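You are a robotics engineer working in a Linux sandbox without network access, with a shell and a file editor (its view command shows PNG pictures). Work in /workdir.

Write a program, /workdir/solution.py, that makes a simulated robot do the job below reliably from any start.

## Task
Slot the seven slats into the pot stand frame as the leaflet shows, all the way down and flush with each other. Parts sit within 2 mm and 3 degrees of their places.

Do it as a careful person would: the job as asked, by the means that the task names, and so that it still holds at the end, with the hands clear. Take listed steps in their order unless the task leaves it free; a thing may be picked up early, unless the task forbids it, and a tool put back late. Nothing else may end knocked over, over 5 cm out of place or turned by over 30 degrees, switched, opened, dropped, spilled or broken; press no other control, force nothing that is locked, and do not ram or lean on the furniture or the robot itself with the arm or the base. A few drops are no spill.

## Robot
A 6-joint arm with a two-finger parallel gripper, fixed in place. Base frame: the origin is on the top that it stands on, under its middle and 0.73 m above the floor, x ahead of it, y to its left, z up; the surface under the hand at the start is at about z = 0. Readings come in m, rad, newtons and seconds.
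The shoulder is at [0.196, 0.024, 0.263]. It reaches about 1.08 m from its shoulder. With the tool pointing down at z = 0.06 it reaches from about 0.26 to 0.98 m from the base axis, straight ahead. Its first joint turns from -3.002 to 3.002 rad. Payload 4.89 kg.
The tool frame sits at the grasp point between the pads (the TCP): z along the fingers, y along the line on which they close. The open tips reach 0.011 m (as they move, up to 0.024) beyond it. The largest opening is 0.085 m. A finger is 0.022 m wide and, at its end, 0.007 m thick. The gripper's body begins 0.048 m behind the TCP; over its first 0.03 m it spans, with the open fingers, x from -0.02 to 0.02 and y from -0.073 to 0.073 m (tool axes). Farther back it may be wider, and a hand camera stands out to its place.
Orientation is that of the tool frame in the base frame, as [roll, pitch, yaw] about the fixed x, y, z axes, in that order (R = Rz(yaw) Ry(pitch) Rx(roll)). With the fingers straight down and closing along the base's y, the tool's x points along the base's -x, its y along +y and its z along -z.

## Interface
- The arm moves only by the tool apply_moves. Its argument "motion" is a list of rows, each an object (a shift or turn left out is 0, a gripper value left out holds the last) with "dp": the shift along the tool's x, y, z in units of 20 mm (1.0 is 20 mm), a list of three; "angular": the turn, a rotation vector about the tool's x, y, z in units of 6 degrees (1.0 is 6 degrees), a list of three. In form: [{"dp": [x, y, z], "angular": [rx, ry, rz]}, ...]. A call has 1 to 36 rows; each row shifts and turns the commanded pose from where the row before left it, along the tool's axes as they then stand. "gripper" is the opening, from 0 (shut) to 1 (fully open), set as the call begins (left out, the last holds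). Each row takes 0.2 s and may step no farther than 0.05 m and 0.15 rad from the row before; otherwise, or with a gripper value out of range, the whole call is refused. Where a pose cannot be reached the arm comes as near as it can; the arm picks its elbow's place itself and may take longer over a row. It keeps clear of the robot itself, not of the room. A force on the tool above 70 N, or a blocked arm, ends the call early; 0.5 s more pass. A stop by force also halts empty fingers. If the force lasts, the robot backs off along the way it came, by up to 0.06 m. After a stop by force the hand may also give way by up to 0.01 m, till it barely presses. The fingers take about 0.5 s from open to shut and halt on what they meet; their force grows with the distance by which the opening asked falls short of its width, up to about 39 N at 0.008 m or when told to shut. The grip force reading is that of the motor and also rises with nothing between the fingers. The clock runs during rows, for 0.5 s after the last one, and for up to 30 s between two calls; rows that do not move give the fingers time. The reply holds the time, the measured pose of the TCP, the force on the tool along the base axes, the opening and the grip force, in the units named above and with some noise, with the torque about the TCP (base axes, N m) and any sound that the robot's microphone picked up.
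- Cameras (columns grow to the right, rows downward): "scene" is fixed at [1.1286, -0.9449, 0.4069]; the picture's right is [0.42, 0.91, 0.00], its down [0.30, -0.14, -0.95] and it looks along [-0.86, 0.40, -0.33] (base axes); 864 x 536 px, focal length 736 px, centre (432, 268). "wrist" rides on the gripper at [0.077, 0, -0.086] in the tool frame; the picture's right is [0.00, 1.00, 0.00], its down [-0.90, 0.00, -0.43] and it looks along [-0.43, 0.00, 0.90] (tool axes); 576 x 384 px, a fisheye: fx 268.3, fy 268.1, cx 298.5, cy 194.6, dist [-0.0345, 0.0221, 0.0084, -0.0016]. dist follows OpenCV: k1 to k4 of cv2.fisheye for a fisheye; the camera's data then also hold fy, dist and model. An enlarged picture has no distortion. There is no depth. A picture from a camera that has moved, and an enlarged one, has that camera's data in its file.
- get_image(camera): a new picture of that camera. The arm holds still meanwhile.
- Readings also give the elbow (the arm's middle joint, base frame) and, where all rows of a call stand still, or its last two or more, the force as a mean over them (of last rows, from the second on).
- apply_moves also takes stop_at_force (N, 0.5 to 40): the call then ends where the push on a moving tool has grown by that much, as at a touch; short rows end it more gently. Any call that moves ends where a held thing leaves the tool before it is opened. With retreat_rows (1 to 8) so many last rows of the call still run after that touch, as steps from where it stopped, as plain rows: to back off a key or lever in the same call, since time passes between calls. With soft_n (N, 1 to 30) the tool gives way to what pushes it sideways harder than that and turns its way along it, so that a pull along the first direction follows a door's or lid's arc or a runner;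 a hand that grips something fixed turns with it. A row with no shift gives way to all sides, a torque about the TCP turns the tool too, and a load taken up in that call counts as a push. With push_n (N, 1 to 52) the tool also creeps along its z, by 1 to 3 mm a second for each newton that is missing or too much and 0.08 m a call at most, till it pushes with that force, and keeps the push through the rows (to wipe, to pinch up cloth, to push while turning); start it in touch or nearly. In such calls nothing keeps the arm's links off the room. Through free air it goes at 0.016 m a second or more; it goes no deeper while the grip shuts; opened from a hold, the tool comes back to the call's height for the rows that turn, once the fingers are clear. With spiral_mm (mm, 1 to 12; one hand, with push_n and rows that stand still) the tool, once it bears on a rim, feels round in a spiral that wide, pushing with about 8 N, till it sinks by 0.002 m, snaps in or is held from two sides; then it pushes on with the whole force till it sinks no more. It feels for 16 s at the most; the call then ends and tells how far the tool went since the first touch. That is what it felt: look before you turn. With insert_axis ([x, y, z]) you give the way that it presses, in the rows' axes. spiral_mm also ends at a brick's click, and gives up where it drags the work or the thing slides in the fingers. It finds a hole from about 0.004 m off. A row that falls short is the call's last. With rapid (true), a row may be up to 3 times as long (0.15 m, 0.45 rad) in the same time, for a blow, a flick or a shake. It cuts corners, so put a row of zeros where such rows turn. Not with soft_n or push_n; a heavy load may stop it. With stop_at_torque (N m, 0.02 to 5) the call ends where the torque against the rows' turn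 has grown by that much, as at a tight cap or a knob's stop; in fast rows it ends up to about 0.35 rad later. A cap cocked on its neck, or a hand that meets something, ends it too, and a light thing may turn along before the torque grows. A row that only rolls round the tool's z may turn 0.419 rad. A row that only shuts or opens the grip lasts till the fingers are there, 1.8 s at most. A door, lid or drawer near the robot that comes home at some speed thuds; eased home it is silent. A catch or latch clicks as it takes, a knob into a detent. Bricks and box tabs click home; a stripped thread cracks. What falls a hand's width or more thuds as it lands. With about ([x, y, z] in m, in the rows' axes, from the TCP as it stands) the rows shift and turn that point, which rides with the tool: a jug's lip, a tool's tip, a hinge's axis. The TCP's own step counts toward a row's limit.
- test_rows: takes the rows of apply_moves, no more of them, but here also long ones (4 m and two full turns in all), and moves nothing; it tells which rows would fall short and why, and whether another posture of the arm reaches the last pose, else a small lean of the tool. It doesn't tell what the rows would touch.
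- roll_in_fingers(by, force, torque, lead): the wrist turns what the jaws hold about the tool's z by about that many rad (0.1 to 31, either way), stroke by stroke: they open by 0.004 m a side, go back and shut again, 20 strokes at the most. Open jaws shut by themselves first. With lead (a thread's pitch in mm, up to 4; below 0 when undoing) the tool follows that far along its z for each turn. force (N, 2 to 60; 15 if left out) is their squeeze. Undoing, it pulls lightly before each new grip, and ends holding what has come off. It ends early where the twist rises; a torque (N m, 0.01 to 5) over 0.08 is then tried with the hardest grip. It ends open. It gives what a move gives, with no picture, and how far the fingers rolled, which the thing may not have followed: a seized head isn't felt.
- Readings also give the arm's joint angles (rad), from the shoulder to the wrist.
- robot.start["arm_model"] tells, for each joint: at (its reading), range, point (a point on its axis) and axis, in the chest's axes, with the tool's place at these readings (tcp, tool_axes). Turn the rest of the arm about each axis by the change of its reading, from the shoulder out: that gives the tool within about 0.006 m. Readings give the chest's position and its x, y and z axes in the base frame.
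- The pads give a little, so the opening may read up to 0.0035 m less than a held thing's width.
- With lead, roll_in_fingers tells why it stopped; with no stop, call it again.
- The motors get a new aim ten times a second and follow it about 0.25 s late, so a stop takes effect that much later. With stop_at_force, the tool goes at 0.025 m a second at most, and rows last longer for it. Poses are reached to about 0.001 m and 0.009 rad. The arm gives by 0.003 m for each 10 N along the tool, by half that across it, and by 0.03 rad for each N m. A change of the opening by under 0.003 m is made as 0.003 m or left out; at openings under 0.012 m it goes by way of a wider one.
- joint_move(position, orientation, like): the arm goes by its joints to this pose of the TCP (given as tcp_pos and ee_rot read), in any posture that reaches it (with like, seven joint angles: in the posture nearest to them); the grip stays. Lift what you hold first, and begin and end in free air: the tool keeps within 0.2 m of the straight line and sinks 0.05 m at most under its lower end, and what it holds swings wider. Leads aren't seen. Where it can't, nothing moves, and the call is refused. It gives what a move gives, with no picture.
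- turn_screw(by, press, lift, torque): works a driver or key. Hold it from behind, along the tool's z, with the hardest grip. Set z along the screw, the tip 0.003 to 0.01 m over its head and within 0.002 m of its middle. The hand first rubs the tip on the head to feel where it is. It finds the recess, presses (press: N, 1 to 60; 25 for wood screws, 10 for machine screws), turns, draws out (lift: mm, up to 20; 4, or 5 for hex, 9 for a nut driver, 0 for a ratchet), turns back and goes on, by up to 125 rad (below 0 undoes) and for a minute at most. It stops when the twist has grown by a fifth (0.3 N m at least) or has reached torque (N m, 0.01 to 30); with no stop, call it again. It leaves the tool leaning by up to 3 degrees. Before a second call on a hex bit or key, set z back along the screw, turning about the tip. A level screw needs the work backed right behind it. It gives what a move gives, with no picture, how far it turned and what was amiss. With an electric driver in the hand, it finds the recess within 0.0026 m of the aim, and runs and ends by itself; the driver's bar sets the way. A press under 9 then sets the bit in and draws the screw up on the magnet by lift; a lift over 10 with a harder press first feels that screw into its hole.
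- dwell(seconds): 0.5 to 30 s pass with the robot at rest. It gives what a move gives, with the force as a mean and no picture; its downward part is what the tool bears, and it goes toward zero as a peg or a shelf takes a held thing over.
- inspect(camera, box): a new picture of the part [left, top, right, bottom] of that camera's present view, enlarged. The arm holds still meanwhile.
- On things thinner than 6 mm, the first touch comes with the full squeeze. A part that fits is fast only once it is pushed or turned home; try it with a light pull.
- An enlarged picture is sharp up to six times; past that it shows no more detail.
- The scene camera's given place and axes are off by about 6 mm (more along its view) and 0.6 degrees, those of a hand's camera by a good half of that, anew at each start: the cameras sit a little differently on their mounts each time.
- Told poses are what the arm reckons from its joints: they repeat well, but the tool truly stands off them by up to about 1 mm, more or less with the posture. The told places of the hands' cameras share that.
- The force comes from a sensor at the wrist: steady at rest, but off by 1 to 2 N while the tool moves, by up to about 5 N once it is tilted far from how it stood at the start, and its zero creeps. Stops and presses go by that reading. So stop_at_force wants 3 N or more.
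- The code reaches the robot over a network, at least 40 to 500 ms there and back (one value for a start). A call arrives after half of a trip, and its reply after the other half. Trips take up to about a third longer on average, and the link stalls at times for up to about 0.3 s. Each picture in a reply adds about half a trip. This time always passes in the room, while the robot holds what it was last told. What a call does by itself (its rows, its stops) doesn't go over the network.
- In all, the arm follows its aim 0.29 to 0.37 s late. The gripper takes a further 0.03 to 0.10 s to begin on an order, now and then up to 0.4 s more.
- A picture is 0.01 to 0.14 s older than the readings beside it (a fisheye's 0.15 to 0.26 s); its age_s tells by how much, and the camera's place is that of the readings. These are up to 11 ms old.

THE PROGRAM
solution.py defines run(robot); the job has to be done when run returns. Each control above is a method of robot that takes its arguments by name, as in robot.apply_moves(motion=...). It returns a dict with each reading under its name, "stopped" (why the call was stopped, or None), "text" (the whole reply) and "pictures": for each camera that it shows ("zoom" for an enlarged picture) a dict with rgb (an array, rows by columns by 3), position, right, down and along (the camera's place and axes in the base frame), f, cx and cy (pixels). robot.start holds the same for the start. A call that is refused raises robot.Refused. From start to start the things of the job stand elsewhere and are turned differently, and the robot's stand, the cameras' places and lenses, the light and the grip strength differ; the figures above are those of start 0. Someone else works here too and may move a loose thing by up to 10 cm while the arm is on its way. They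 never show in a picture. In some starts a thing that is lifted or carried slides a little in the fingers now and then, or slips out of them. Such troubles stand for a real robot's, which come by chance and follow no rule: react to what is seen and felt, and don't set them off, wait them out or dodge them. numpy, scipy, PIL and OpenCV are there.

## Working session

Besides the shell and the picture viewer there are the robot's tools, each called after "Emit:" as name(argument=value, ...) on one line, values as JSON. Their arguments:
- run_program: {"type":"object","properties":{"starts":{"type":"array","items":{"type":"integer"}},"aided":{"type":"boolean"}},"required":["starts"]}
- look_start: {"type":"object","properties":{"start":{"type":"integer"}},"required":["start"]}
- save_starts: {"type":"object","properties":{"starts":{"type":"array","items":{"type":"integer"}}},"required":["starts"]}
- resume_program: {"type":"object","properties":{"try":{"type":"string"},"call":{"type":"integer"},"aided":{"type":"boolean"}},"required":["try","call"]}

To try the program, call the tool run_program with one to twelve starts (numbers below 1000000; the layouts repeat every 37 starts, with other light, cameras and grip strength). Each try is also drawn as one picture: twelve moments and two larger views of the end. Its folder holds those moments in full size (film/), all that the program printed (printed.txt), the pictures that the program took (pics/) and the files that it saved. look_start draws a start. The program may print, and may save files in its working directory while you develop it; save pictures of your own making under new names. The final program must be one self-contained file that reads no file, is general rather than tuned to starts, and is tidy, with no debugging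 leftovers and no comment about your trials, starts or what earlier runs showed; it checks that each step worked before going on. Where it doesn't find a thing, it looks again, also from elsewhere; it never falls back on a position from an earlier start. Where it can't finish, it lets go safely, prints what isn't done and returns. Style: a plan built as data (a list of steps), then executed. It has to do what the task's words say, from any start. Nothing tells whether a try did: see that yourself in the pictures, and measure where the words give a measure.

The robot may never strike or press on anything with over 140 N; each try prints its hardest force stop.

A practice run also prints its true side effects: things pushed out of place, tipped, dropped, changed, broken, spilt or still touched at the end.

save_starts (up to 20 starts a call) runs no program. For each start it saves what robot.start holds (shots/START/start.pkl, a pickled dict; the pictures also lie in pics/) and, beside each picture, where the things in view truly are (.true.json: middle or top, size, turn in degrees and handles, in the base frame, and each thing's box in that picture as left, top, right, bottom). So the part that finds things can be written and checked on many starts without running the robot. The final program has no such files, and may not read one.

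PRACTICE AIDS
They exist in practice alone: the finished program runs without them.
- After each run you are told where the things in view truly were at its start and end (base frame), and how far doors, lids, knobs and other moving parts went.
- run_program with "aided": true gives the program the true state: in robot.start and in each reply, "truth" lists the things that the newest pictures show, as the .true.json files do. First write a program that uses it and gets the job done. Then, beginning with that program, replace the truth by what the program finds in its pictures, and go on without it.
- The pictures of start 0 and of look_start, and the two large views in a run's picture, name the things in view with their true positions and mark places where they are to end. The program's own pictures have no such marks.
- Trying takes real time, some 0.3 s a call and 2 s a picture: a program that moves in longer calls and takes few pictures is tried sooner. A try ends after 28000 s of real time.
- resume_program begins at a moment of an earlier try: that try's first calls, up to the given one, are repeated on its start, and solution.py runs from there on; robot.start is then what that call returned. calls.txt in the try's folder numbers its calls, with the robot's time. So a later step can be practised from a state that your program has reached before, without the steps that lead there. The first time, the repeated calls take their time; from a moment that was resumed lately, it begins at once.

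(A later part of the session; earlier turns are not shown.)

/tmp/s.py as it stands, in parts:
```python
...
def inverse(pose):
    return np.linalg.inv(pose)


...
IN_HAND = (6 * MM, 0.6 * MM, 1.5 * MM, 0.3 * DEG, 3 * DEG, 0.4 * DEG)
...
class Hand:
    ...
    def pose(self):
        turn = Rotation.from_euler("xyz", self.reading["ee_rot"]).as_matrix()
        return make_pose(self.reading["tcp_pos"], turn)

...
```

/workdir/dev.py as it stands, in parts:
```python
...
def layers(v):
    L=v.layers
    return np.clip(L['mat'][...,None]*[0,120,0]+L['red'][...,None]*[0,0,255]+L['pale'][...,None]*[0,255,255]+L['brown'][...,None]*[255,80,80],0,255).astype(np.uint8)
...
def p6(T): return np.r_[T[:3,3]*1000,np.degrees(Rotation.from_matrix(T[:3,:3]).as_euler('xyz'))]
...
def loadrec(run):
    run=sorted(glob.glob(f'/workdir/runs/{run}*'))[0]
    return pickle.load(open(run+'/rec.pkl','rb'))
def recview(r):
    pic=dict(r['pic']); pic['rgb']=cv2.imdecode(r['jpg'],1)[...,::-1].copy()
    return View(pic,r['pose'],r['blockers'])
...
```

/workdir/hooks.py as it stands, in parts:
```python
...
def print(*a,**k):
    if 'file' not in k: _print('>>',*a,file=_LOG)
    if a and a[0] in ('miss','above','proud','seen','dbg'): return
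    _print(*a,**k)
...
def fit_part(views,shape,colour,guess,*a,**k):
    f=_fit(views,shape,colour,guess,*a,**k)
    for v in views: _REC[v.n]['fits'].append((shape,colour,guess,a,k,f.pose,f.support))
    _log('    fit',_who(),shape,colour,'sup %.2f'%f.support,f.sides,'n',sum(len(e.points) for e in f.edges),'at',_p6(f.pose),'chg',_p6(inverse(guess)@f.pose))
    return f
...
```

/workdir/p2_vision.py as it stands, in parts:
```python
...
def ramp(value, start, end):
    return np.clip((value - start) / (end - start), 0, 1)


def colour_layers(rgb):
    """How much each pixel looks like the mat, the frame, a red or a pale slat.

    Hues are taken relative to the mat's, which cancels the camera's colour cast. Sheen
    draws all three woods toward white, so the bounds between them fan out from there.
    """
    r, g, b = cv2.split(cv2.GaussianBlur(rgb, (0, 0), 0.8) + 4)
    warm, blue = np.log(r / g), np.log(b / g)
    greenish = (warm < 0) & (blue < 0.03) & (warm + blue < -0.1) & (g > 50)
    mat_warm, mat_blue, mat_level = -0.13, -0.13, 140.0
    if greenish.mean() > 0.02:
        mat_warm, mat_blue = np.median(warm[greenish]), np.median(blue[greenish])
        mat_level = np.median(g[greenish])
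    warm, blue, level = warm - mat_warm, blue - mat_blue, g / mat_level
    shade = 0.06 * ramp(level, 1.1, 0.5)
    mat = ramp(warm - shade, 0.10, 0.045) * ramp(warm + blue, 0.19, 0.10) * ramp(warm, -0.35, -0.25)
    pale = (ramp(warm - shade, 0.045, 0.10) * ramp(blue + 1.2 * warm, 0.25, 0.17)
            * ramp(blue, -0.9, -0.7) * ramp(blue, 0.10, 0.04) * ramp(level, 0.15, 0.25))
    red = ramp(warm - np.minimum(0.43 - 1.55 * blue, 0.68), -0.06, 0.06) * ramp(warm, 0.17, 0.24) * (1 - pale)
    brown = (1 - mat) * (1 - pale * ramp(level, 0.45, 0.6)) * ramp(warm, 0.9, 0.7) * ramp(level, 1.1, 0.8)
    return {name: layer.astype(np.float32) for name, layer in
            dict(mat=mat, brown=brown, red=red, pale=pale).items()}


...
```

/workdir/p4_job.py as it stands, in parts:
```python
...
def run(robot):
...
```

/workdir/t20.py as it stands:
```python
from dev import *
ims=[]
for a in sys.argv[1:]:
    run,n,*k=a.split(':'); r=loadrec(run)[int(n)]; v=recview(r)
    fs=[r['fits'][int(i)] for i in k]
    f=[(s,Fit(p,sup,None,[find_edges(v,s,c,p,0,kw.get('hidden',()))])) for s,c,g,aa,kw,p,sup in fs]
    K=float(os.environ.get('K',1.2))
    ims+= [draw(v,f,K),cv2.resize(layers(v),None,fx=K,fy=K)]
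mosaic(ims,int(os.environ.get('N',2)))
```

View /workdir/viz/b.png

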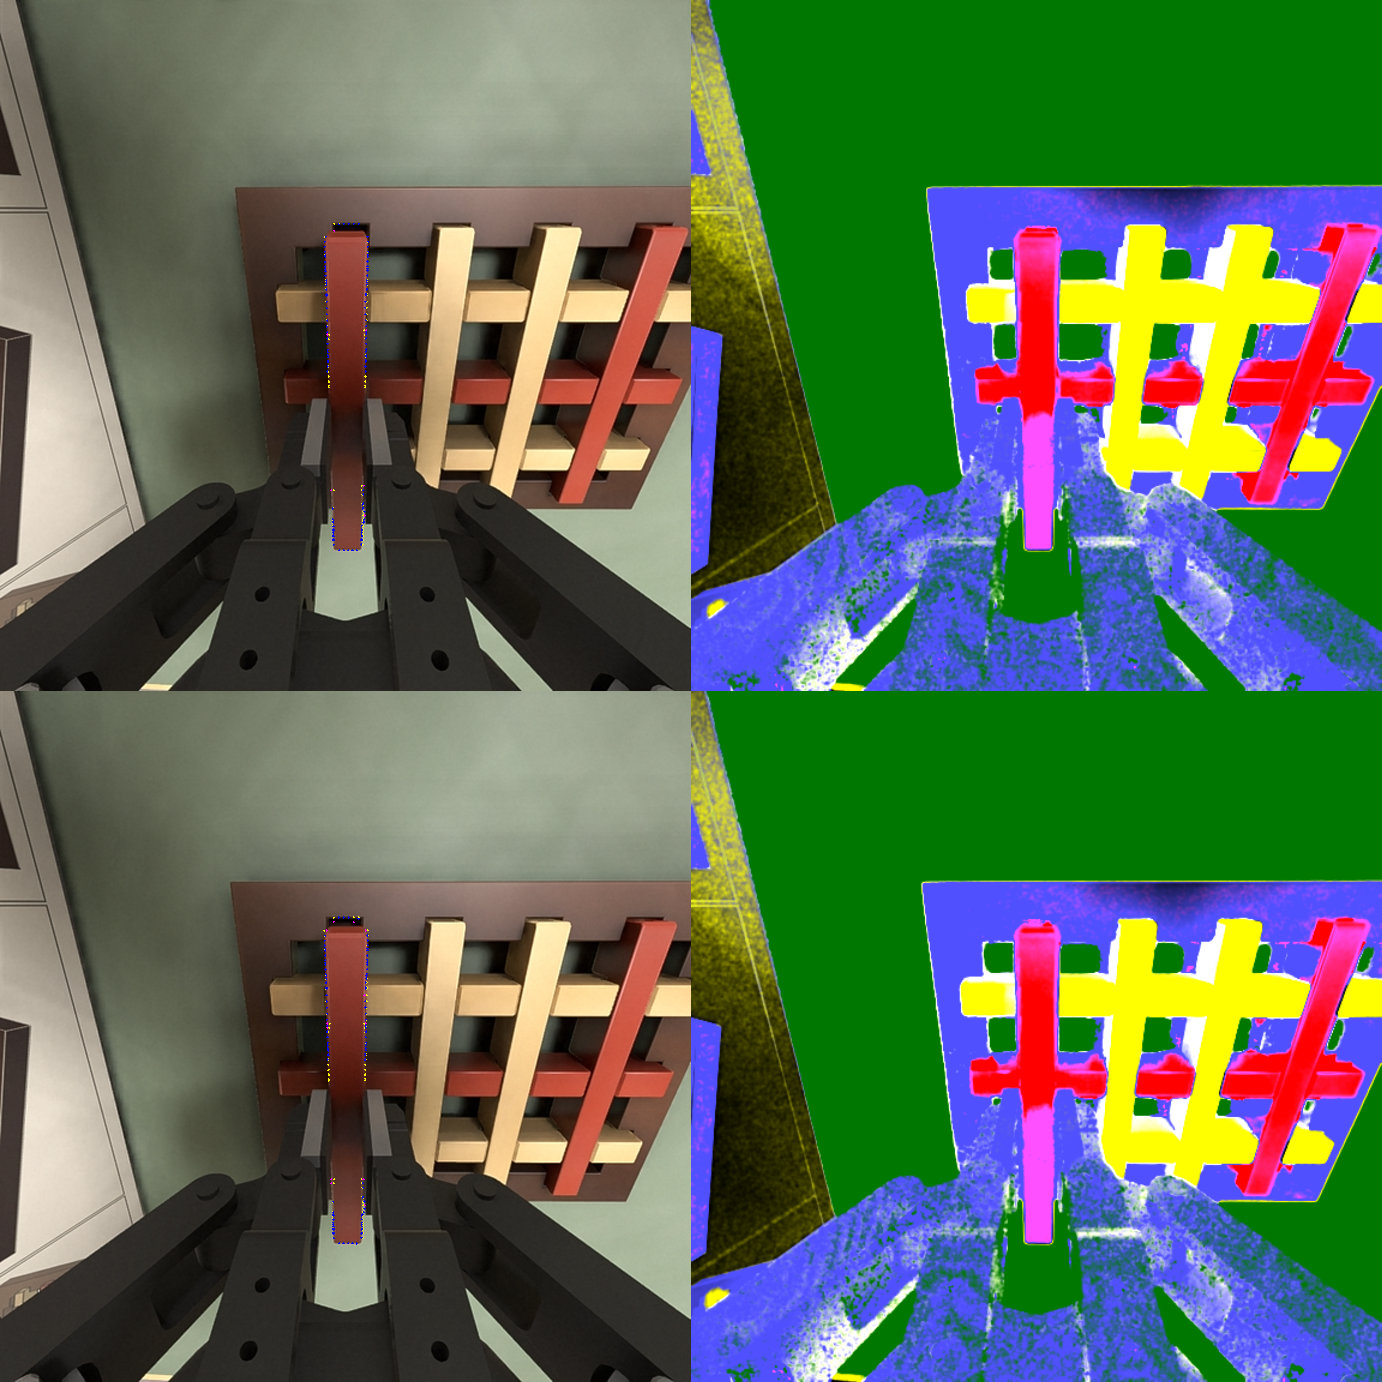

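View /workdir/viz/a.png

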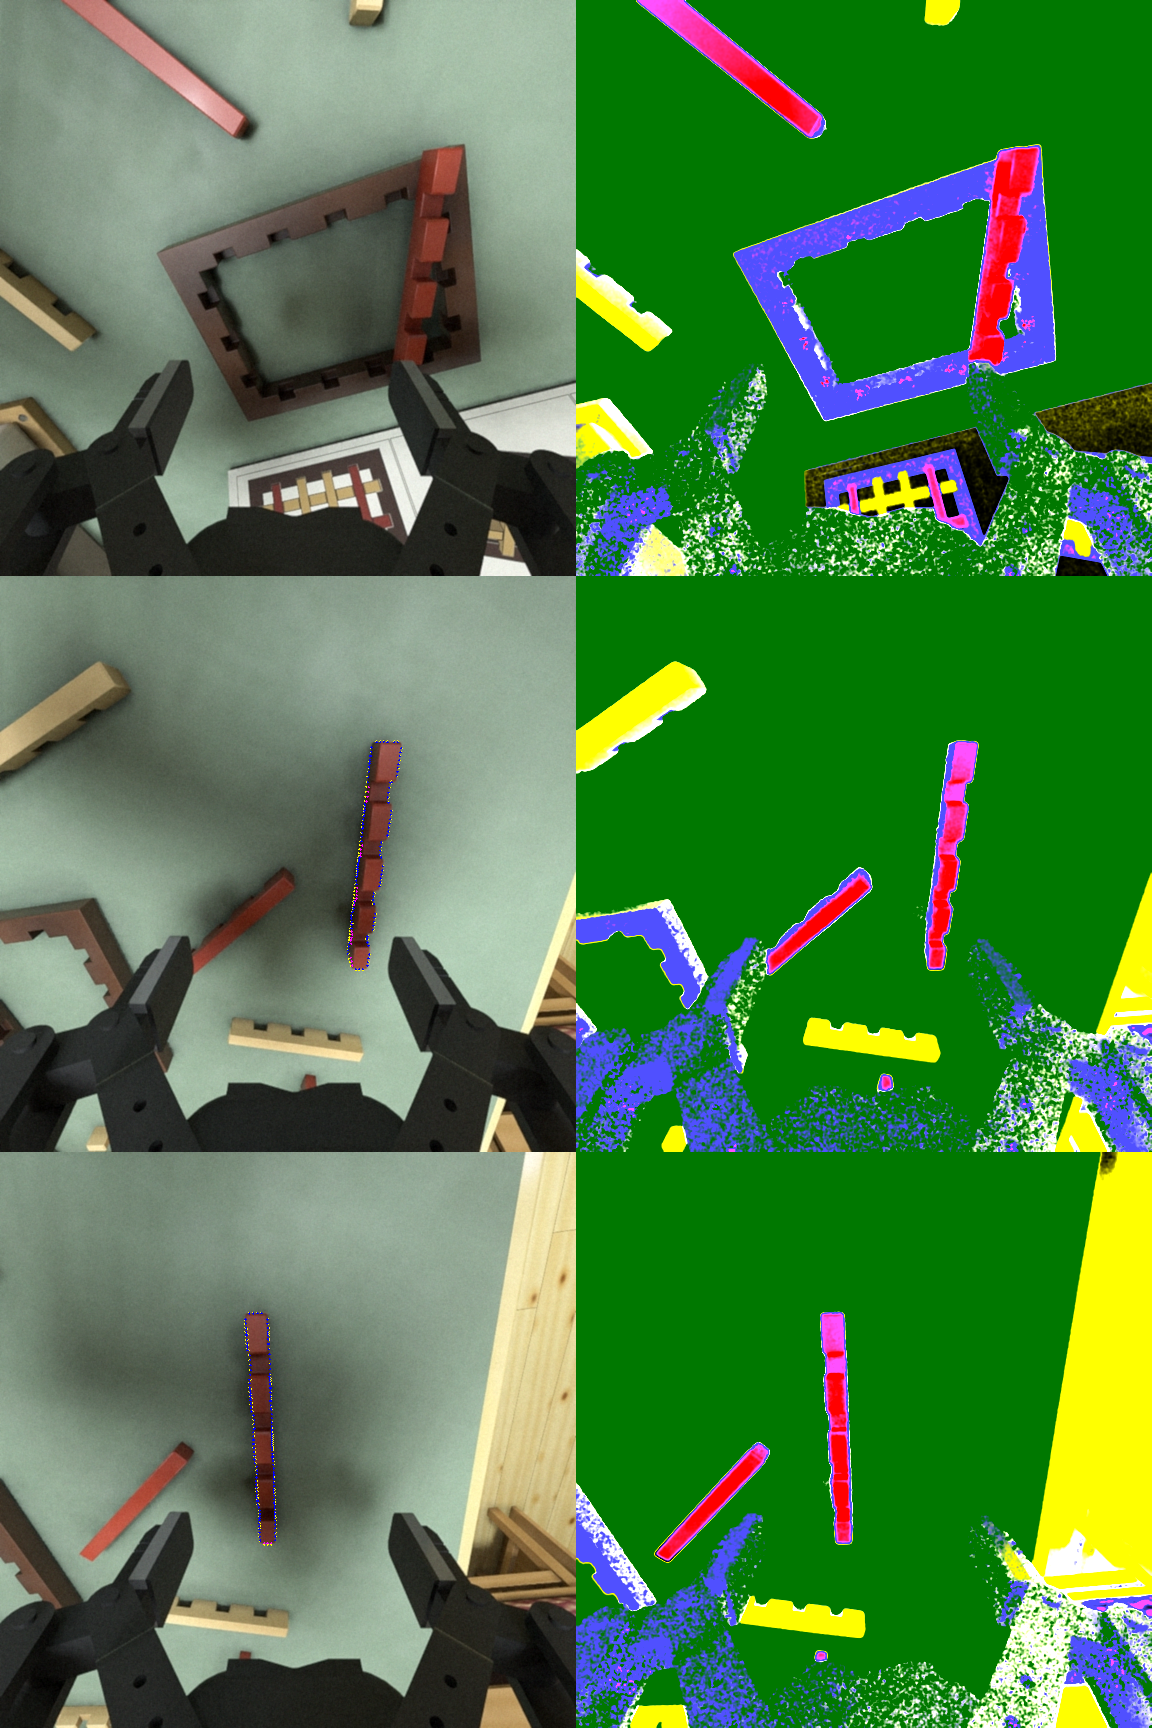

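```bash
cd /workdir && cat > t21.py <<'EOF'
from dev import *
from multiprocessing import Pool
def one(run):
    R=pickle.load(open(run+'/rec.pkl','rb')); out=[]; prev=None
    for n,r in enumerate(R):
        if r['who']=='sight_seat' and r['fits'] and R[n-1]['who']=='pick':
            s,c,g,a,k,_,_=r['fits'][0]; v=recview(r)
            f=FIT(v,s,c,g); out.append((run[5:],n,s,c,f.support,f.sides,p6(inverse(g)@f.pose)))
    return out
FIT=lambda v,s,c,g: fit_part([v],s,c,g,IN_HAND)
if __name__=='__main__':
    A=sum(Pool(2).map(one,sorted(glob.glob('runs/01[679]_*')+glob.glob('runs/02*'))),[])
    for s in('long','short'):
        for c in('red','pale'):
            x=np.array([a[6] for a in A if a[2]==s and a[3]==c]); print(s,c,len(x),'med',np.median(x,0),'sd',x.std(0))
    for a in A:
        if abs(a[6][0])>1.0 or abs(a[6][4])>0.7 or a[4]<0.7 or min(a[5][1:])<0.6: print(*a[:4],'%.2f'%a[4],*a[5:])
EOF
python3 t21.py
python3 - <<'EOF'
exec(open('/workdir/dev.py').read())
v=recview(loadrec('019_start18')[35])
for y in range(182,200): print(y,v.rgb[y,290],'%.2f'%v.layers['red'][y,290])
print(np.median(v.rgb[50:100,300:400].reshape(-1,3),0)); print(v.rgb[380:455:8,290])
EOF
```

```text
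long red 22 med [ 0.12  0.12 -0.15 -0.02  0.29 -0.1 ] sd [0.29 0.14 0.43 0.07 0.5  0.15]
long pale 45 med [ 0.06  0.12 -0.39 -0.    0.47 -0.1 ] sd [0.26 0.15 0.84 0.18 0.35 0.19]
short red 43 med [ 1.22  0.1   0.22 -0.01  0.12 -0.01] sd [0.79 0.17 0.35 0.02 0.5  0.16]
short pale 41 med [ 0.23  0.1  -0.04 -0.02  0.13 -0.04] sd [0.32 0.14 0.57 0.02 0.32 0.17]
016_start0 19 long pale 0.74 [1.   1.   0.89 1.  ] [ 0.55  0.41  1.44 -0.29  1.64 -0.33]
016_start0 31 short red 0.81 [1.   0.86 0.87 0.85] [ 1.62  0.37  0.97 -0.02  0.84 -0.35]
016_start0 35 short red 0.85 [1.   1.   0.89 0.89] [ 1.56  0.35 -0.02 -0.01  0.27 -0.21]
016_start0 57 short red 0.82 [1.   0.75 0.86 0.87] [ 1.19  0.38  0.22 -0.04  0.45 -0.24]
016_start2 35 short pale 0.69 [1.   1.   0.68 0.71] [-0.02  0.19 -0.27 -0.03  0.14 -0.06]
016_start2 43 short red 0.82 [1.   0.75 0.85 0.96] [ 1.01  0.18  0.28 -0.02  0.86 -0.15]
016_start4 15 long pale 0.78 [1.   1.   0.93 0.89] [ 0.23  0.19 -1.03 -0.02  0.78  0.02]
016_start4 19 long pale 0.85 [1. 1. 1. 1.] [ 0.21  0.15 -0.74  0.01  0.75  0.13]
016_start5 31 short red 0.79 [1.   1.   0.82 0.83] [ 2.1  -0.13  0.19  0.01  0.26 -0.07]
016_start5 35 short red 0.81 [1.   1.   0.75 0.89] [ 1.84 -0.13 -0.15 -0.01  0.19 -0.  ]
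016_start6 31 short red 0.83 [1.   1.   0.81 0.86] [ 1.27 -0.03  0.49 -0.   -0.09  0.16]
016_start6 35 short red 0.87 [1.   1.   0.85 0.94] [ 1.41 -0.07  0.24  0.01  0.33  0.18]
016_start8 23 short pale 0.74 [1.   1.   0.69 0.75] [-0.11 -0.08 -0.33 -0.02  0.93 -0.11]
016_start8 31 short red 0.74 [1.   0.62 0.71 0.86] [ 0.66 -0.08 -0.7  -0.03  1.12 -0.05]
016_start8 35 short red 0.76 [1.   0.71 0.78 0.88] [ 1.88 -0.23 -0.24  0.02  1.81  0.07]
016_start9 19 long pale 0.76 [1.   1.   0.97 1.  ] [ 0.21  0.3   1.01 -0.33  1.25 -0.1 ]
017_start10 31 short red 0.77 [1.   1.   0.77 0.8 ] [ 2.41 -0.2   0.2  -0.01 -0.03  0.15]
017_start12 15 long pale 0.74 [0.   1.   0.91 1.  ] [ 0.04  0.36  0.38 -0.05  0.88 -0.5 ]
017_start12 26 long pale 0.74 [0.  1.  0.9 1. ] [ 0.18  0.36  0.52 -0.03  0.96 -0.53]
017_start12 37 long pale 0.77 [0.   1.   0.89 1.  ] [-0.18  0.33  0.24  0.06  0.81 -0.49]
017_start14 19 long pale 0.82 [1.   1.   0.99 0.99] [ 0.04  0.09  0.31 -0.29  0.86 -0.12]
017_start14 35 short red 0.87 [1.   1.   0.91 0.91] [ 2.44 -0.07  0.25  0.01  0.05 -0.16]
017_start15 19 long pale 0.79 [1.   1.   0.99 0.97] [-0.14  0.2  -0.6   0.27  0.77 -0.11]
017_start15 31 short red 0.81 [1.   1.14 0.87 0.8 ] [ 1.47  0.24 -0.02 -0.05  0.2  -0.01]
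017_start16 31 short red 0.81 [1.   1.   0.85 0.8 ] [ 2.18 -0.04  0.62  0.02 -0.41 -0.11]
017_start17 19 long red 0.85 [1.   1.   0.94 0.93] [ 0.13  0.14  0.35 -0.01  1.64 -0.14]
017_start19 31 short red 0.83 [1.   1.   0.86 0.89] [ 1.47  0.05 -0.18 -0.01 -0.14 -0.22]
017_start19 35 short red 0.90 [1.   1.   0.92 0.98] [ 1.22 -0.01  0.64  0.    0.1  -0.21]
017_start20 23 short pale 0.73 [1.   1.   0.78 0.8 ] [ 1.2  -0.1   0.41 -0.    0.4   0.05]
017_start20 27 short pale 0.76 [1.   1.   0.83 0.84] [ 1.07 -0.11  0.4   0.    0.53  0.07]
017_start20 31 short red 0.91 [1.   1.   0.91 0.93] [ 1.57 -0.11  0.41  0.    0.22  0.01]
017_start20 35 short red 0.88 [1.  1.  0.9 0.9] [ 1.41 -0.09  0.78 -0.01  0.12  0.02]
017_start27 34 short pale 0.70 [1.   1.   0.75 0.76] [-0.01  0.18  0.11 -0.03  0.17  0.27]
017_start27 42 short red 0.81 [1.   0.5  0.9  0.88] [ 0.51  0.14  0.31  0.   -0.18  0.31]
017_start27 46 short red 0.83 [1.   1.   0.9  0.84] [ 2.37  0.14  0.28 -0.03  0.12  0.24]
019_start17 17 long red 0.83 [1.   1.   0.94 0.93] [-0.27  0.06  0.02 -0.03  2.19 -0.26]
019_start17 41 short red 0.88 [1.   1.   0.93 0.96] [ 1.96  0.1   0.19 -0.03 -0.02 -0.27]
019_start18 15 long pale 0.65 [1.   1.   0.68 1.  ] [ 0.06  0.33 -0.55  0.04  0.47  0.01]
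019_start18 27 short pale 0.69 [1.   1.   0.72 0.75] [ 0.15  0.33 -0.04 -0.02  0.31  0.06]
019_start18 31 short red 0.86 [1.   1.   0.92 0.88] [ 1.67  0.32  0.15 -0.04  0.03  0.08]
019_start18 35 short red 0.87 [1.   0.83 0.91 0.9 ] [ 2.66  0.22  0.48 -0.04  1.57  0.13]
019_start18 47 short red 0.79 [1.   0.67 0.9  0.84] [ 2.73  0.25  0.57 -0.04  1.61  0.15]
019_start21 19 long pale 0.89 [1. 1. 1. 1.] [ 0.53  0.16 -1.08 -0.07  0.84 -0.24]
019_start21 31 short red 0.78 [1.   1.   0.85 0.78] [ 1.77  0.12 -0.19 -0.02  0.26 -0.26]
019_start21 35 short red 0.90 [1.   1.   0.92 0.93] [ 1.28  0.11 -0.49 -0.04  0.5  -0.16]
182 [104.  84.  77.] 0.06
183 [100.  81.  75.] 0.06
184 [105.  86.  78.] 0.00
185 [83. 65. 57.] 0.00
186 [51. 36. 29.] 0.00
187 [23. 14.  9.] 0.00
188 [5. 0. 0.] 1.00
189 [9. 5. 3.] 1.00
190 [15.  7.  6.] 1.00
191 [20.  1.  0.] 1.00
192 [71. 29. 18.] 1.00
193 [132.  68.  51.] 1.00
194 [126.  51.  34.] 1.00
195 [129.  52.  35.] 1.00
196 [127.  49.  32.] 1.00
197 [140.  58.  43.] 1.00
198 [168.  83.  69.] 1.00
199 [167.  80.  66.] 1.00
[154. 165. 143.]
[[ 65.  37.  30.]
 [ 74.  39.  28.]
 [ 87.  46.  36.]
 [ 92.  52.  42.]
 [ 97.  57.  46.]
 [104.  60.  50.]
 [111.  63.  53.]
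 [119.  66.  56.]
 [127.  68.  57.]
 [130.  67.  55.]]
```

```bash
cd /workdir && python3 - <<'EOF'
s=open('p2_vision.py').read()
s=s.replace('''    red = ramp(warm - np.minimum(0.43 - 1.55 * blue, 0.68), -0.06, 0.06) * ramp(warm, 0.17, 0.24) * (1 - pale)
''','''    red = (ramp(warm - np.minimum(0.43 - 1.55 * blue, 0.68), -0.06, 0.06) * ramp(warm, 0.17, 0.24)
           * ramp(r / mat_level, 0.2, 0.4) * (1 - pale))
''')
open('p2_vision.py','w').write(s)
EOF
python3 t21.py
```

```text
long red 22 med [ 0.12  0.12 -0.18 -0.02  0.3  -0.1 ] sd [0.29 0.14 0.43 0.07 0.5  0.15]
long pale 45 med [ 0.06  0.12 -0.39 -0.    0.47 -0.1 ] sd [0.26 0.15 0.84 0.18 0.35 0.19]
short red 43 med [ 0.94  0.1   0.2  -0.01  0.15 -0.  ] sd [0.76 0.17 0.38 0.02 0.34 0.15]
short pale 41 med [ 0.23  0.1  -0.04 -0.02  0.13 -0.04] sd [0.32 0.14 0.57 0.02 0.32 0.17]
016_start0 19 long pale 0.74 [1.   1.   0.89 1.  ] [ 0.55  0.41  1.44 -0.29  1.64 -0.33]
016_start0 31 short red 0.93 [1.   1.   1.   0.98] [ 1.62  0.35  1.12 -0.01  0.7  -0.33]
016_start0 35 short red 0.92 [1.   1.   1.   0.91] [ 1.56  0.35 -0.01 -0.01  0.27 -0.21]
016_start0 57 short red 0.88 [1.   1.   0.94 0.87] [ 1.21  0.37  0.28 -0.04  0.4  -0.23]
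016_start2 35 short pale 0.69 [1.   1.   0.68 0.71] [-0.02  0.19 -0.27 -0.03  0.14 -0.06]
016_start2 43 short red 0.91 [1.   1.   1.   0.94] [ 1.    0.16  0.36 -0.02  0.77 -0.14]
016_start4 15 long pale 0.78 [1.   1.   0.93 0.89] [ 0.23  0.19 -1.03 -0.02  0.78  0.02]
016_start4 19 long pale 0.85 [1. 1. 1. 1.] [ 0.21  0.15 -0.74  0.01  0.75  0.13]
016_start5 31 short red 0.93 [1.   1.   0.98 0.95] [ 2.09 -0.12  0.2   0.01  0.24 -0.07]
016_start5 35 short red 0.92 [1.   1.   1.   0.92] [ 1.85 -0.12 -0.14 -0.01  0.19 -0.  ]
016_start6 31 short red 0.96 [1.   1.   1.02 0.97] [ 1.28 -0.02  0.5   0.   -0.1   0.16]
016_start6 35 short red 0.93 [1.   1.   1.   0.94] [ 1.4  -0.06  0.26  0.01  0.31  0.18]
016_start8 23 short pale 0.74 [1.   1.   0.69 0.75] [-0.11 -0.08 -0.33 -0.02  0.93 -0.11]
016_start8 31 short red 0.86 [1.   1.   0.89 0.91] [ 0.61 -0.07 -0.69 -0.04  1.07 -0.05]
016_start8 35 short red 0.78 [1.   1.   0.79 0.89] [-0.07 -0.17 -0.74  0.02  0.95  0.01]
016_start9 19 long pale 0.76 [1.   1.   0.97 1.  ] [ 0.21  0.3   1.01 -0.33  1.25 -0.1 ]
017_start10 31 short red 0.88 [1.   1.   0.91 0.89] [ 2.41 -0.19  0.22 -0.01 -0.05  0.14]
017_start12 15 long pale 0.74 [0.   1.   0.91 1.  ] [ 0.04  0.36  0.38 -0.05  0.88 -0.5 ]
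017_start12 26 long pale 0.74 [0.  1.  0.9 1. ] [ 0.18  0.36  0.52 -0.03  0.96 -0.53]
017_start12 37 long pale 0.77 [0.   1.   0.89 1.  ] [-0.18  0.33  0.24  0.06  0.81 -0.49]
017_start14 19 long pale 0.82 [1.   1.   0.99 0.99] [ 0.04  0.09  0.31 -0.29  0.86 -0.12]
017_start14 35 short red 0.93 [1.   1.   1.   0.93] [ 2.43 -0.07  0.19  0.01  0.09 -0.15]
017_start15 19 long pale 0.79 [1.   1.   0.99 0.97] [-0.14  0.2  -0.6   0.27  0.77 -0.11]
017_start15 31 short red 0.90 [1.   1.14 0.97 0.9 ] [ 1.46  0.24 -0.04 -0.05  0.2  -0.01]
017_start16 31 short red 0.93 [1.   1.   1.   0.93] [ 2.15 -0.08  0.54  0.02 -0.36 -0.07]
017_start17 19 long red 0.85 [1.   1.   0.94 0.93] [ 0.13  0.14  0.34 -0.01  1.65 -0.14]
017_start19 31 short red 0.92 [1.   1.   0.99 0.93] [ 1.47  0.04 -0.17 -0.01 -0.14 -0.22]
017_start19 35 short red 0.95 [1.   1.   1.03 0.97] [ 1.21 -0.03  0.58  0.    0.15 -0.2 ]
017_start20 23 short pale 0.73 [1.   1.   0.78 0.8 ] [ 1.2  -0.1   0.41 -0.    0.4   0.05]
017_start20 27 short pale 0.76 [1.   1.   0.83 0.84] [ 1.07 -0.11  0.4   0.    0.53  0.07]
017_start20 31 short red 0.94 [1.   1.   0.91 1.02] [ 1.57 -0.11  0.38  0.    0.25  0.01]
017_start20 35 short red 0.91 [1.   1.   0.9  0.98] [ 1.39 -0.09  0.74 -0.01  0.13  0.02]
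017_start27 34 short pale 0.70 [1.   1.   0.75 0.76] [-0.01  0.18  0.11 -0.03  0.17  0.27]
017_start27 46 short red 0.87 [1.   1.   0.9  0.93] [ 2.36  0.14  0.25 -0.02  0.15  0.24]
019_start17 17 long red 0.83 [1.   1.   0.94 0.93] [-0.27  0.06  0.02 -0.03  2.19 -0.26]
019_start17 41 short red 0.91 [1.   1.   0.98 0.96] [ 1.96  0.1   0.19 -0.03 -0.02 -0.27]
019_start18 15 long pale 0.65 [1.   1.   0.68 1.  ] [ 0.06  0.33 -0.55  0.04  0.47  0.01]
019_start18 27 short pale 0.69 [1.   1.   0.72 0.75] [ 0.15  0.33 -0.04 -0.02  0.31  0.06]
019_start18 31 short red 0.92 [1.   1.   0.95 0.98] [ 1.67  0.32  0.15 -0.04  0.04  0.08]
019_start21 19 long pale 0.89 [1. 1. 1. 1.] [ 0.53  0.16 -1.08 -0.07  0.84 -0.24]
019_start21 31 short red 0.87 [1.   1.   0.93 0.91] [ 1.76  0.13 -0.19 -0.02  0.25 -0.27]
019_start21 35 short red 0.91 [1.   1.   0.95 0.93] [ 1.26  0.11 -0.47 -0.04  0.47 -0.17]
```

```bash
cd /workdir && cat > t22.py <<'EOF'
from dev import *
from multiprocessing import Pool
def one(run):
    R=pickle.load(open(run+'/rec.pkl','rb')); out=[]
    for n,r in enumerate(R):
        if r['who']=='sight_seat' and len(r['fits'])>1 and R[n-1]['who']=='pick' and r['truth']:
            s,c,g,a,k,old,_=r['fits'][0]; v=recview(r); fr=r['fits'][1][5]
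            f=fit_part([v],s,c,g,IN_HAND)
            T=[t for t in r['truth'] if t['name']==f'{s} {c} slat' and t['centre'][2]>0.033]; F=[t for t in r['truth'] if 'frame' in t['name']]
            if not T or not F: continue
            true=np.array(T[0]['centre'])-F[0]['centre']
            e=[g[:3,0]@((p[:3,3]-fr[:3,3])-true)*1000 for p in (g,old,f.pose)]
            # pre-grasp refit with present code
            q=R[n-1]; s2,c2,g2,a2,k2,o2,_=q['fits'][0]; f2=fit_part([recview(q)],s2,c2,g2,*a2,**k2)
            e.append(e[0]+g2[:3,0]@(f2.pose[:3,3]-o2[:3,3])*1000)
            out.append((run[5:],n,s,c,np.array(e)))
    return out
if __name__=='__main__':
    A=sum(Pool(2).map(one,sorted(glob.glob('runs/01[679]_*')+glob.glob('runs/02*'))),[])
    print('prior, recorded, new, new prior')
    for s in('long','short'):
        for c in('red','pale'):
            x=np.array([a[4] for a in A if a[2]==s and a[3]==c]); print(s,c,len(x),'mean',np.mean(x,0),'sd',x.std(0))
    for a in A:
        if abs(a[4][2])>1.1 or abs(a[4][3])>1.3: print(*a)
EOF
python3 t22.py
```

```text
prior, recorded, new, new prior
long red 22 mean [0.1  0.19 0.19 0.1 ] sd [0.49 0.36 0.35 0.49]
long pale 43 mean [0.03 0.12 0.12 0.04] sd [0.46 0.38 0.38 0.46]
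short red 40 mean [-0.64  0.48  0.33 -0.6 ] sd [0.82 0.64 0.39 0.89]
short pale 41 mean [-0.04  0.25  0.25 -0.08] sd [0.39 0.43 0.44 0.44]
016_start0 31 short red [-0.32  1.28  1.3  -0.35]
016_start5 31 short red [-1.63  0.47  0.46 -1.67]
016_start5 35 short red [-1.31  0.54  0.54 -1.32]
016_start8 35 short red [-0.4  -0.36 -0.46  1.58]
017_start10 31 short red [-2.45 -0.05 -0.04 -2.46]
017_start14 35 short red [-2.43 -0.02 -0.   -2.43]
017_start16 31 short red [-1.6   0.53  0.56 -1.6 ]
017_start19 31 short red [-1.62 -0.14 -0.15 -1.63]
017_start20 31 short red [-1.51  0.06  0.06 -1.5 ]
017_start27 46 short red [-1.76  0.6   0.59 -1.75]
019_start17 41 short red [-2.47 -0.51 -0.51 -2.47]
019_start18 31 short red [-1.69 -0.02 -0.02 -1.69]
019_start21 23 short pale [0.64 1.4  1.4  0.64]
```

```bash
cd /workdir && K=1.2 python3 t20.py 017_start10:30:0 019_start17:40:0; grep -B12 -A14 "no longer" runs/019_start17/log.txt | cut -c1-200 | grep -v places
```

```text
    fit <genexpr> long red sup 0.97 [1. 1. 1. 1.] n 143 at [ 431.96 -555.01   10.12    0.      0.     58.87] chg [ 3.31  2.3   0.12  0.    0.   -1.13]
    fit <genexpr> long red sup 0.62 [0.2  0.71 0.91 0.22] n 106 at [ 435.58 -557.6     6.67   90.      0.     58.92] chg [ 2.88  0.67  2.12  0.   -1.08  0.  ]
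    fit <genexpr> long red sup 0.75 [1.   1.   0.76 0.83] n 144 at [ 431.81 -554.98   10.21  180.      0.     58.82] chg [ 3.27 -2.45 -0.21  0.    0.    1.18]
    fit <genexpr> long red sup 0.47 [0.   1.   0.75 0.02] n 105 at [ 430.39 -554.23    6.02  -90.      0.     58.77] chg [ 3.21 -0.02  4.06 -0.    1.23 -0.  ]
= -> look_closely [ 431.96 -555.01   10.      0.      0.     58.87]
= grasp_points Seat(size='long', colour='red', offset=0) [ 431.96 -555.01   10.      0.      0.     58.87] 
= -> grasp_points [  0. -36.  36. -71.  71.]
= pick Seat(size='long', colour='red', offset=0) [ 431.96 -555.01   10.      0.      0.     58.87] 0.0 
  #23 45.5 pick z=57.7 lean=0 err [-0.52 -0.11 -0.4  -0.21 -0.11 -0.03] F [0.1, 0.0, 0.5] M [0.0, 0.04, 0.0] w 20.7  
      TRUE long red slat [363, -515, 10] 59.0 0 [0.0, 0.02]
  view 10 pick g
    fit pick long red sup 0.00 [0. 0. 0. 0.] n 0 at [ 431.96 -555.01   10.      0.      0.     58.87] chg [0. 0. 0. 0. 0. 0.]
>> slot in the long red slat: the slat is no longer where it was
  #25 47.3 rise z=110.8 lean=0 err [-0.65 -0.14 -0.8  -0.21 -0.11 -0.03] F [0.5, 0.0, 0.1] M [0.0, 0.08, 0.01] w 20.7  
  #26 49.7 withdraw z=111.0 lean=0 err [-0.34 -0.06 -1.   -0.09 -0.06 -0.19] F [0.9, -0.3, 0.3] M [0.04, 0.13, 0.0] w 85.3  
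  #27 52.2 rise z=240.8 lean=0 err [-0.55 -0.12 -0.8  -0.21 -0.17 -0.19] F [0.0, -0.2, -0.1] M [0.04, 0.0, -0.01] w 85.3  
  test every row is in reach
  #29 55.7 spot_frame z=240.4 lean=0 err [-0.18 -0.36 -0.4  -0.21 -0.17  0.19] F [0.4, -0.2, 0.5] M [0.03, 0.07, 0.0] w 85.3  
  view 11 spot_frame find_frame
    fit spot_frame frame brown sup 1.00 [1. 1. 1. 1.] n 150 at [ 240.19 -664.49    9.03    0.      0.    134.68] chg [ 0.45 -0.31 -0.97  0.    0.   -1.32]
  #31 61.0 survey z=240.6 lean=0 err [-0.05  0.83 -0.6  -0.09 -0.23 -0.04] F [0.7, -0.6, -0.1] M [0.09, 0.11, -0.02] w 85.3  
  view 12 survey take_stock
  #33 66.0 survey z=240.5 lean=0 err [-0.34 -0.7  -0.5  -0.02 -0.23  0.08] F [0.6, -0.1, -0.5] M [0.03, 0.08, 0.0] w 85.3  
  view 13 survey take_stock
  #35 70.7 survey z=240.8 lean=0 err [ 0.48 -0.13 -0.8   0.21  0.11 -0.04] F [0.2, -0.4, 0.2] M [0.06, 0.02, 0.0] w 85.3  
  view 14 survey take_stock
```

View /workdir/viz/a.png

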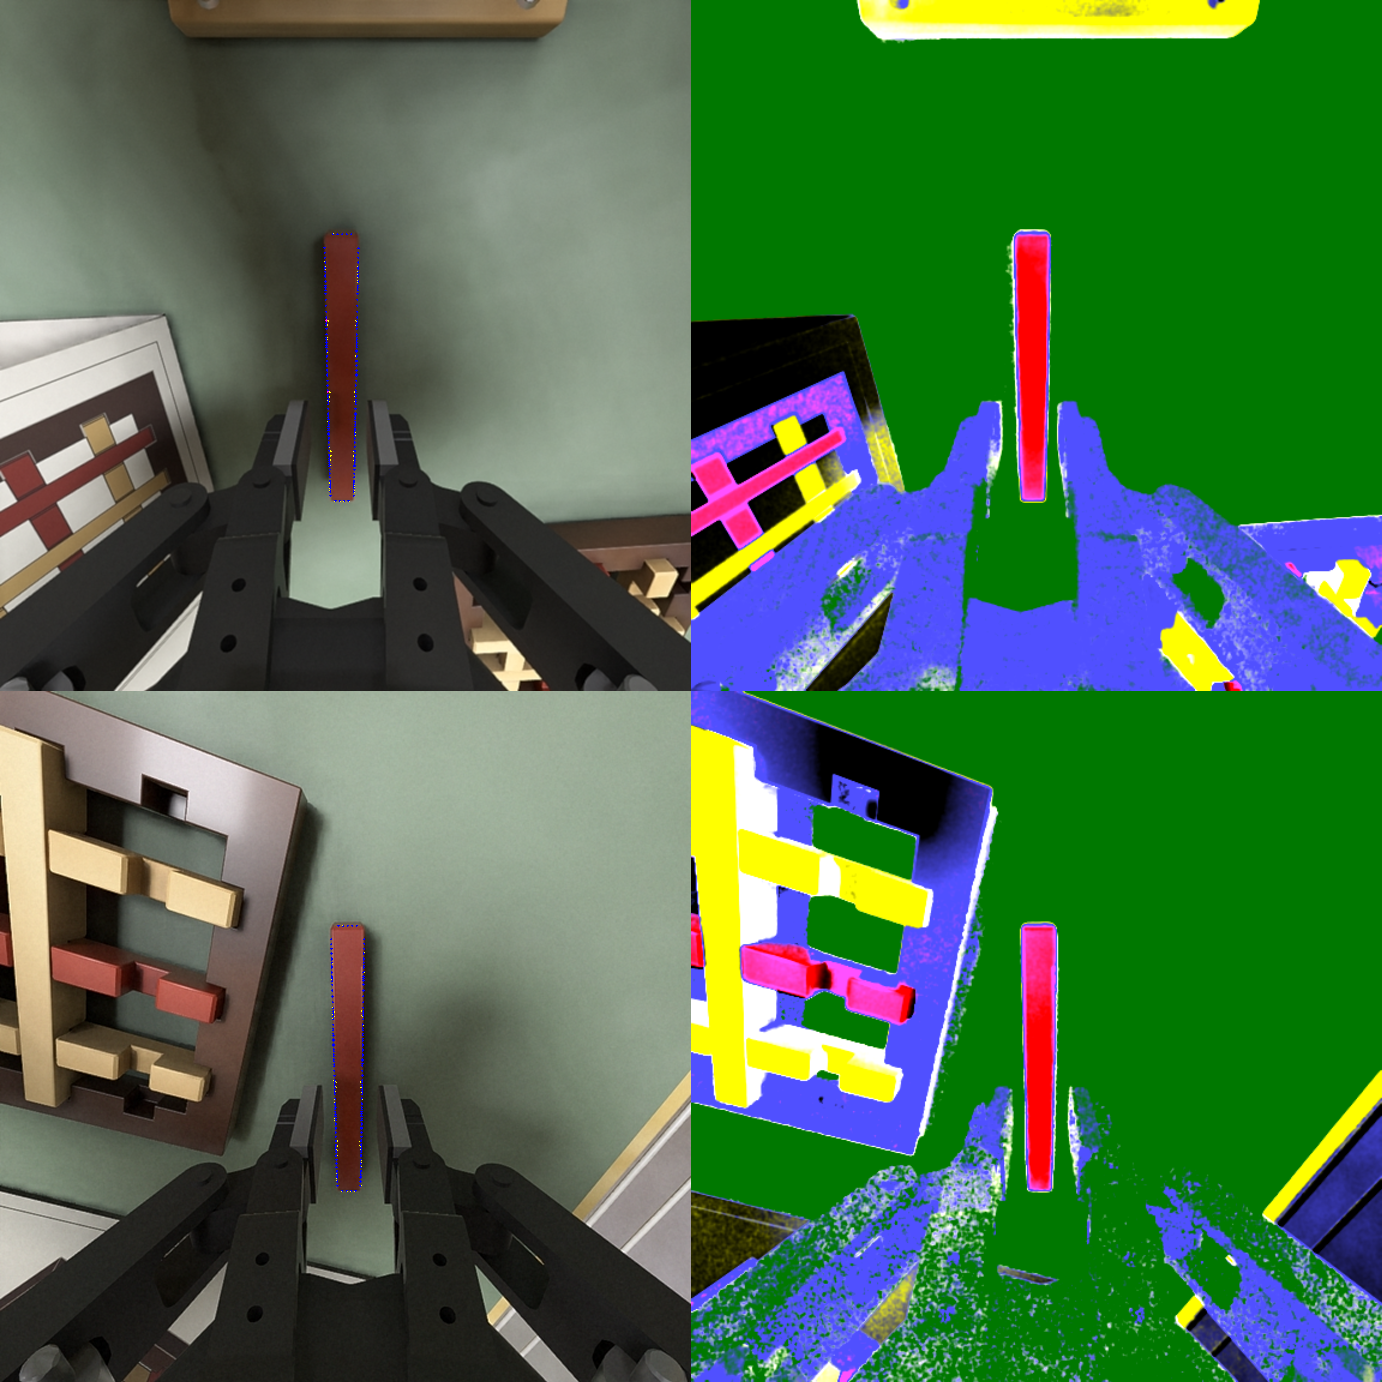

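```bash
cd /workdir && ls && wc -l p*.py hooks.py && cat build.sh && cat p1_geometry.py
```

```text
__pycache__
build.sh
col.py
col2.npy
col2.py
col3.py
dev.py
exp_ins.py
exp_play.py
exp_start.py
hooks.py
lib0.py
meas.py
old
p1_geometry.py
p2_old.txt
p2_vision.py
p3_hand.py
p4_job.py
pics
reach.py
runs
shots
show.py
solution.py
start0
stat.sh
t1.py
t10.py
t11.py
t12.py
t13.py
t14.py
t15.py
t16.py
t17.py
t18.py
t19.py
t2.py
t20.py
t21.py
t22.py
t3.py
t4.py
t5.py
t6.py
t7.py
t8.py
t9.py
viz
  167 p1_geometry.py
  357 p2_vision.py
  217 p3_hand.py
  560 p4_job.py
   86 hooks.py
 1387 total
#!/bin/bash
cd /workdir; cat p[0-9]_*.py > solution.py
[ "$1" = final ] || cat hooks.py >> solution.py
python3 -m py_compile solution.py && wc -l solution.py
"""Assemble the lattice pot stand: seven half-lapped slats go into a pocketed frame."""
import contextlib
import itertools
from collections import namedtuple

import cv2
import numpy as np
from scipy.spatial.transform import Rotation

MM = 0.001
DEG = np.pi / 180

# ------------------------------------------------------------------ the parts
# A part's own axes lie at its middle: x along its length, z up as it sits in the stand.

PITCH = 36 * MM
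NOTCH = 13 * MM
HEIGHT = 20 * MM
THICK = 12 * MM
POCKET_FLOOR = 8 * MM
FRAME_OUTER = np.array([188, 152]) * MM
FRAME_INNER = np.array([148, 112]) * MM
POCKET_REACH = 8 * MM
LENGTH = {"long": 163 * MM, "short": 127 * MM}
NOTCHES = {"long": PITCH * np.array([-1.5, -0.5, 0.5, 1.5]), "short": PITCH * np.array([-1, 0, 1])}
NOTCH_SIDE = {"long": 1, "short": -1}
SIGNS = np.array(list(itertools.product((-1, 1), repeat=3)))


def block(low, high, chamfer=0.0, bevel=0.0):
    """Corners of a box, chamfered in its x-z profile and bevelled along its y faces."""
    low, high = np.array(low, float), np.array(high, float)
    cuts = {(chamfer, bevel, 0), (0, bevel, chamfer), (chamfer, 0, bevel), (bevel, 0, chamfer)}
    return np.vstack([(low + high) / 2 + SIGNS * ((high - low) / 2 - cut) for cut in sorted(cuts)])


def spans_between(notches, half_length):
    """The stretches of a bar that its notches leave standing."""
    marks = [-half_length, *np.add.outer(notches, [-NOTCH / 2, NOTCH / 2]).ravel(), half_length]
    return list(zip(marks[::2], marks[1::2]))


def slat_solids(size):
    """A slat as convex pieces: its teeth and the back that joins them."""
    half, y, z = LENGTH[size] / 2, THICK / 2, HEIGHT / 2
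    teeth = [block((a, -y, -z), (b, y, z), 1.2 * MM, 0.45 * MM)
             for a, b in spans_between(NOTCHES[size], half)]
    low, high = sorted((0, -NOTCH_SIDE[size] * z))
    return teeth + [block((5 * MM - half, -y, low), (half - 5 * MM, y, high), 0, 0.45 * MM)]


def frame_solids():
    """The frame as its four walls."""
    (ox, oy), (ix, iy), z = FRAME_OUTER / 2, FRAME_INNER / 2, HEIGHT / 2
    walls = [((ix, -oy, -z), (ox, oy, z)), ((-ox, -oy, -z), (-ix, oy, z)),
             ((-ox, iy, -z), (ox, oy, z)), ((-ox, -oy, -z), (ox, -iy, z))]
    return [block(low, high, 0.6 * MM, 0.6 * MM) for low, high in walls]


SOLIDS = {"long": slat_solids("long"), "short": slat_solids("short"), "frame": frame_solids()}


# ------------------------------------------------------------------ poses (4 x 4)

def make_pose(position=(0, 0, 0), rotation=(0, 0, 0)):
    """A pose from a position and a rotation, given as a matrix or a rotation vector."""
    rotation = np.asarray(rotation, float)
    pose = np.eye(4)
    pose[:3, :3] = rotation if rotation.ndim == 2 else Rotation.from_rotvec(rotation).as_matrix()
    pose[:3, 3] = position
    return pose


def level_pose(x, y, z, yaw):
    return make_pose((x, y, z), (0, 0, yaw))


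HALF_TURN = level_pose(0, 0, 0, np.pi)
FLIP = make_pose(rotation=(np.pi, 0, 0))


def inverse(pose):
    return np.linalg.inv(pose)


def carry(pose, points):
    return np.asarray(points) @ pose[:3, :3].T + pose[:3, 3]


def raised(pose, by):
    return make_pose((0, 0, by)) @ pose


def at_height(pose, z):
    return raised(pose, z - pose[2, 3])


def moved_to(pose, position):
    return make_pose(position, pose[:3, :3])


def yaw_of(pose):
    return np.arctan2(pose[1, 0], pose[0, 0])


def wrap(angle, period=2 * np.pi):
    return (angle + period / 2) % period - period / 2


def turn_of(pose):
    return Rotation.from_matrix(pose[:3, :3]).as_rotvec()


def nudged(pose, change):
    """The pose shifted and turned along its own axes."""
    return pose @ make_pose(change[:3], change[3:6])


def close(a, b, shift, turn):
    """Whether two poses differ by less than that shift and turn."""
    change = inverse(a) @ b
    return np.linalg.norm(change[:3, 3]) < shift and np.linalg.norm(turn_of(change)) < turn


def distance(a, b):
    """Level distance between two poses."""
    return float(np.linalg.norm(a[:2, 3] - b[:2, 3]))


def placed_solids(shape, pose):
    return [carry(pose, solid) for solid in SOLIDS[shape]]


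def same_way(part, other):
    """The part's pose, turned end for end if need be, to point as the other pose does."""
    return part if part[:3, 0] @ other[:3, 0] > 0 else part @ HALF_TURN


def four_ways(slat):
    """The slat's pose rolled onto each of its four faces."""
    return [slat @ make_pose(rotation=(quarters * np.pi / 2, 0, 0)) for quarters in range(4)]


def as_it_lies(slat):
    """The slat's pose with z through whichever face is uppermost."""
    return max(four_ways(slat), key=lambda pose: pose[2, 2])


def on_its_side(slat):
    return abs(slat[2, 1]) > abs(slat[2, 2])


def cross_section(slat):
    """The slat's width and height as it lies."""
    return (HEIGHT, THICK) if on_its_side(slat) else (THICK, HEIGHT)


def on_table(slat):
    """The level pose on the table that is under the given one and points the same way."""
    return level_pose(*slat[:2, 3], cross_section(slat)[1] / 2, yaw_of(slat))


def stands_upright(slat):
    """Whether the slat stands on the table as it is to sit in the frame."""
    return close(slat, on_table(slat), 4 * MM, 8 * DEG)
```

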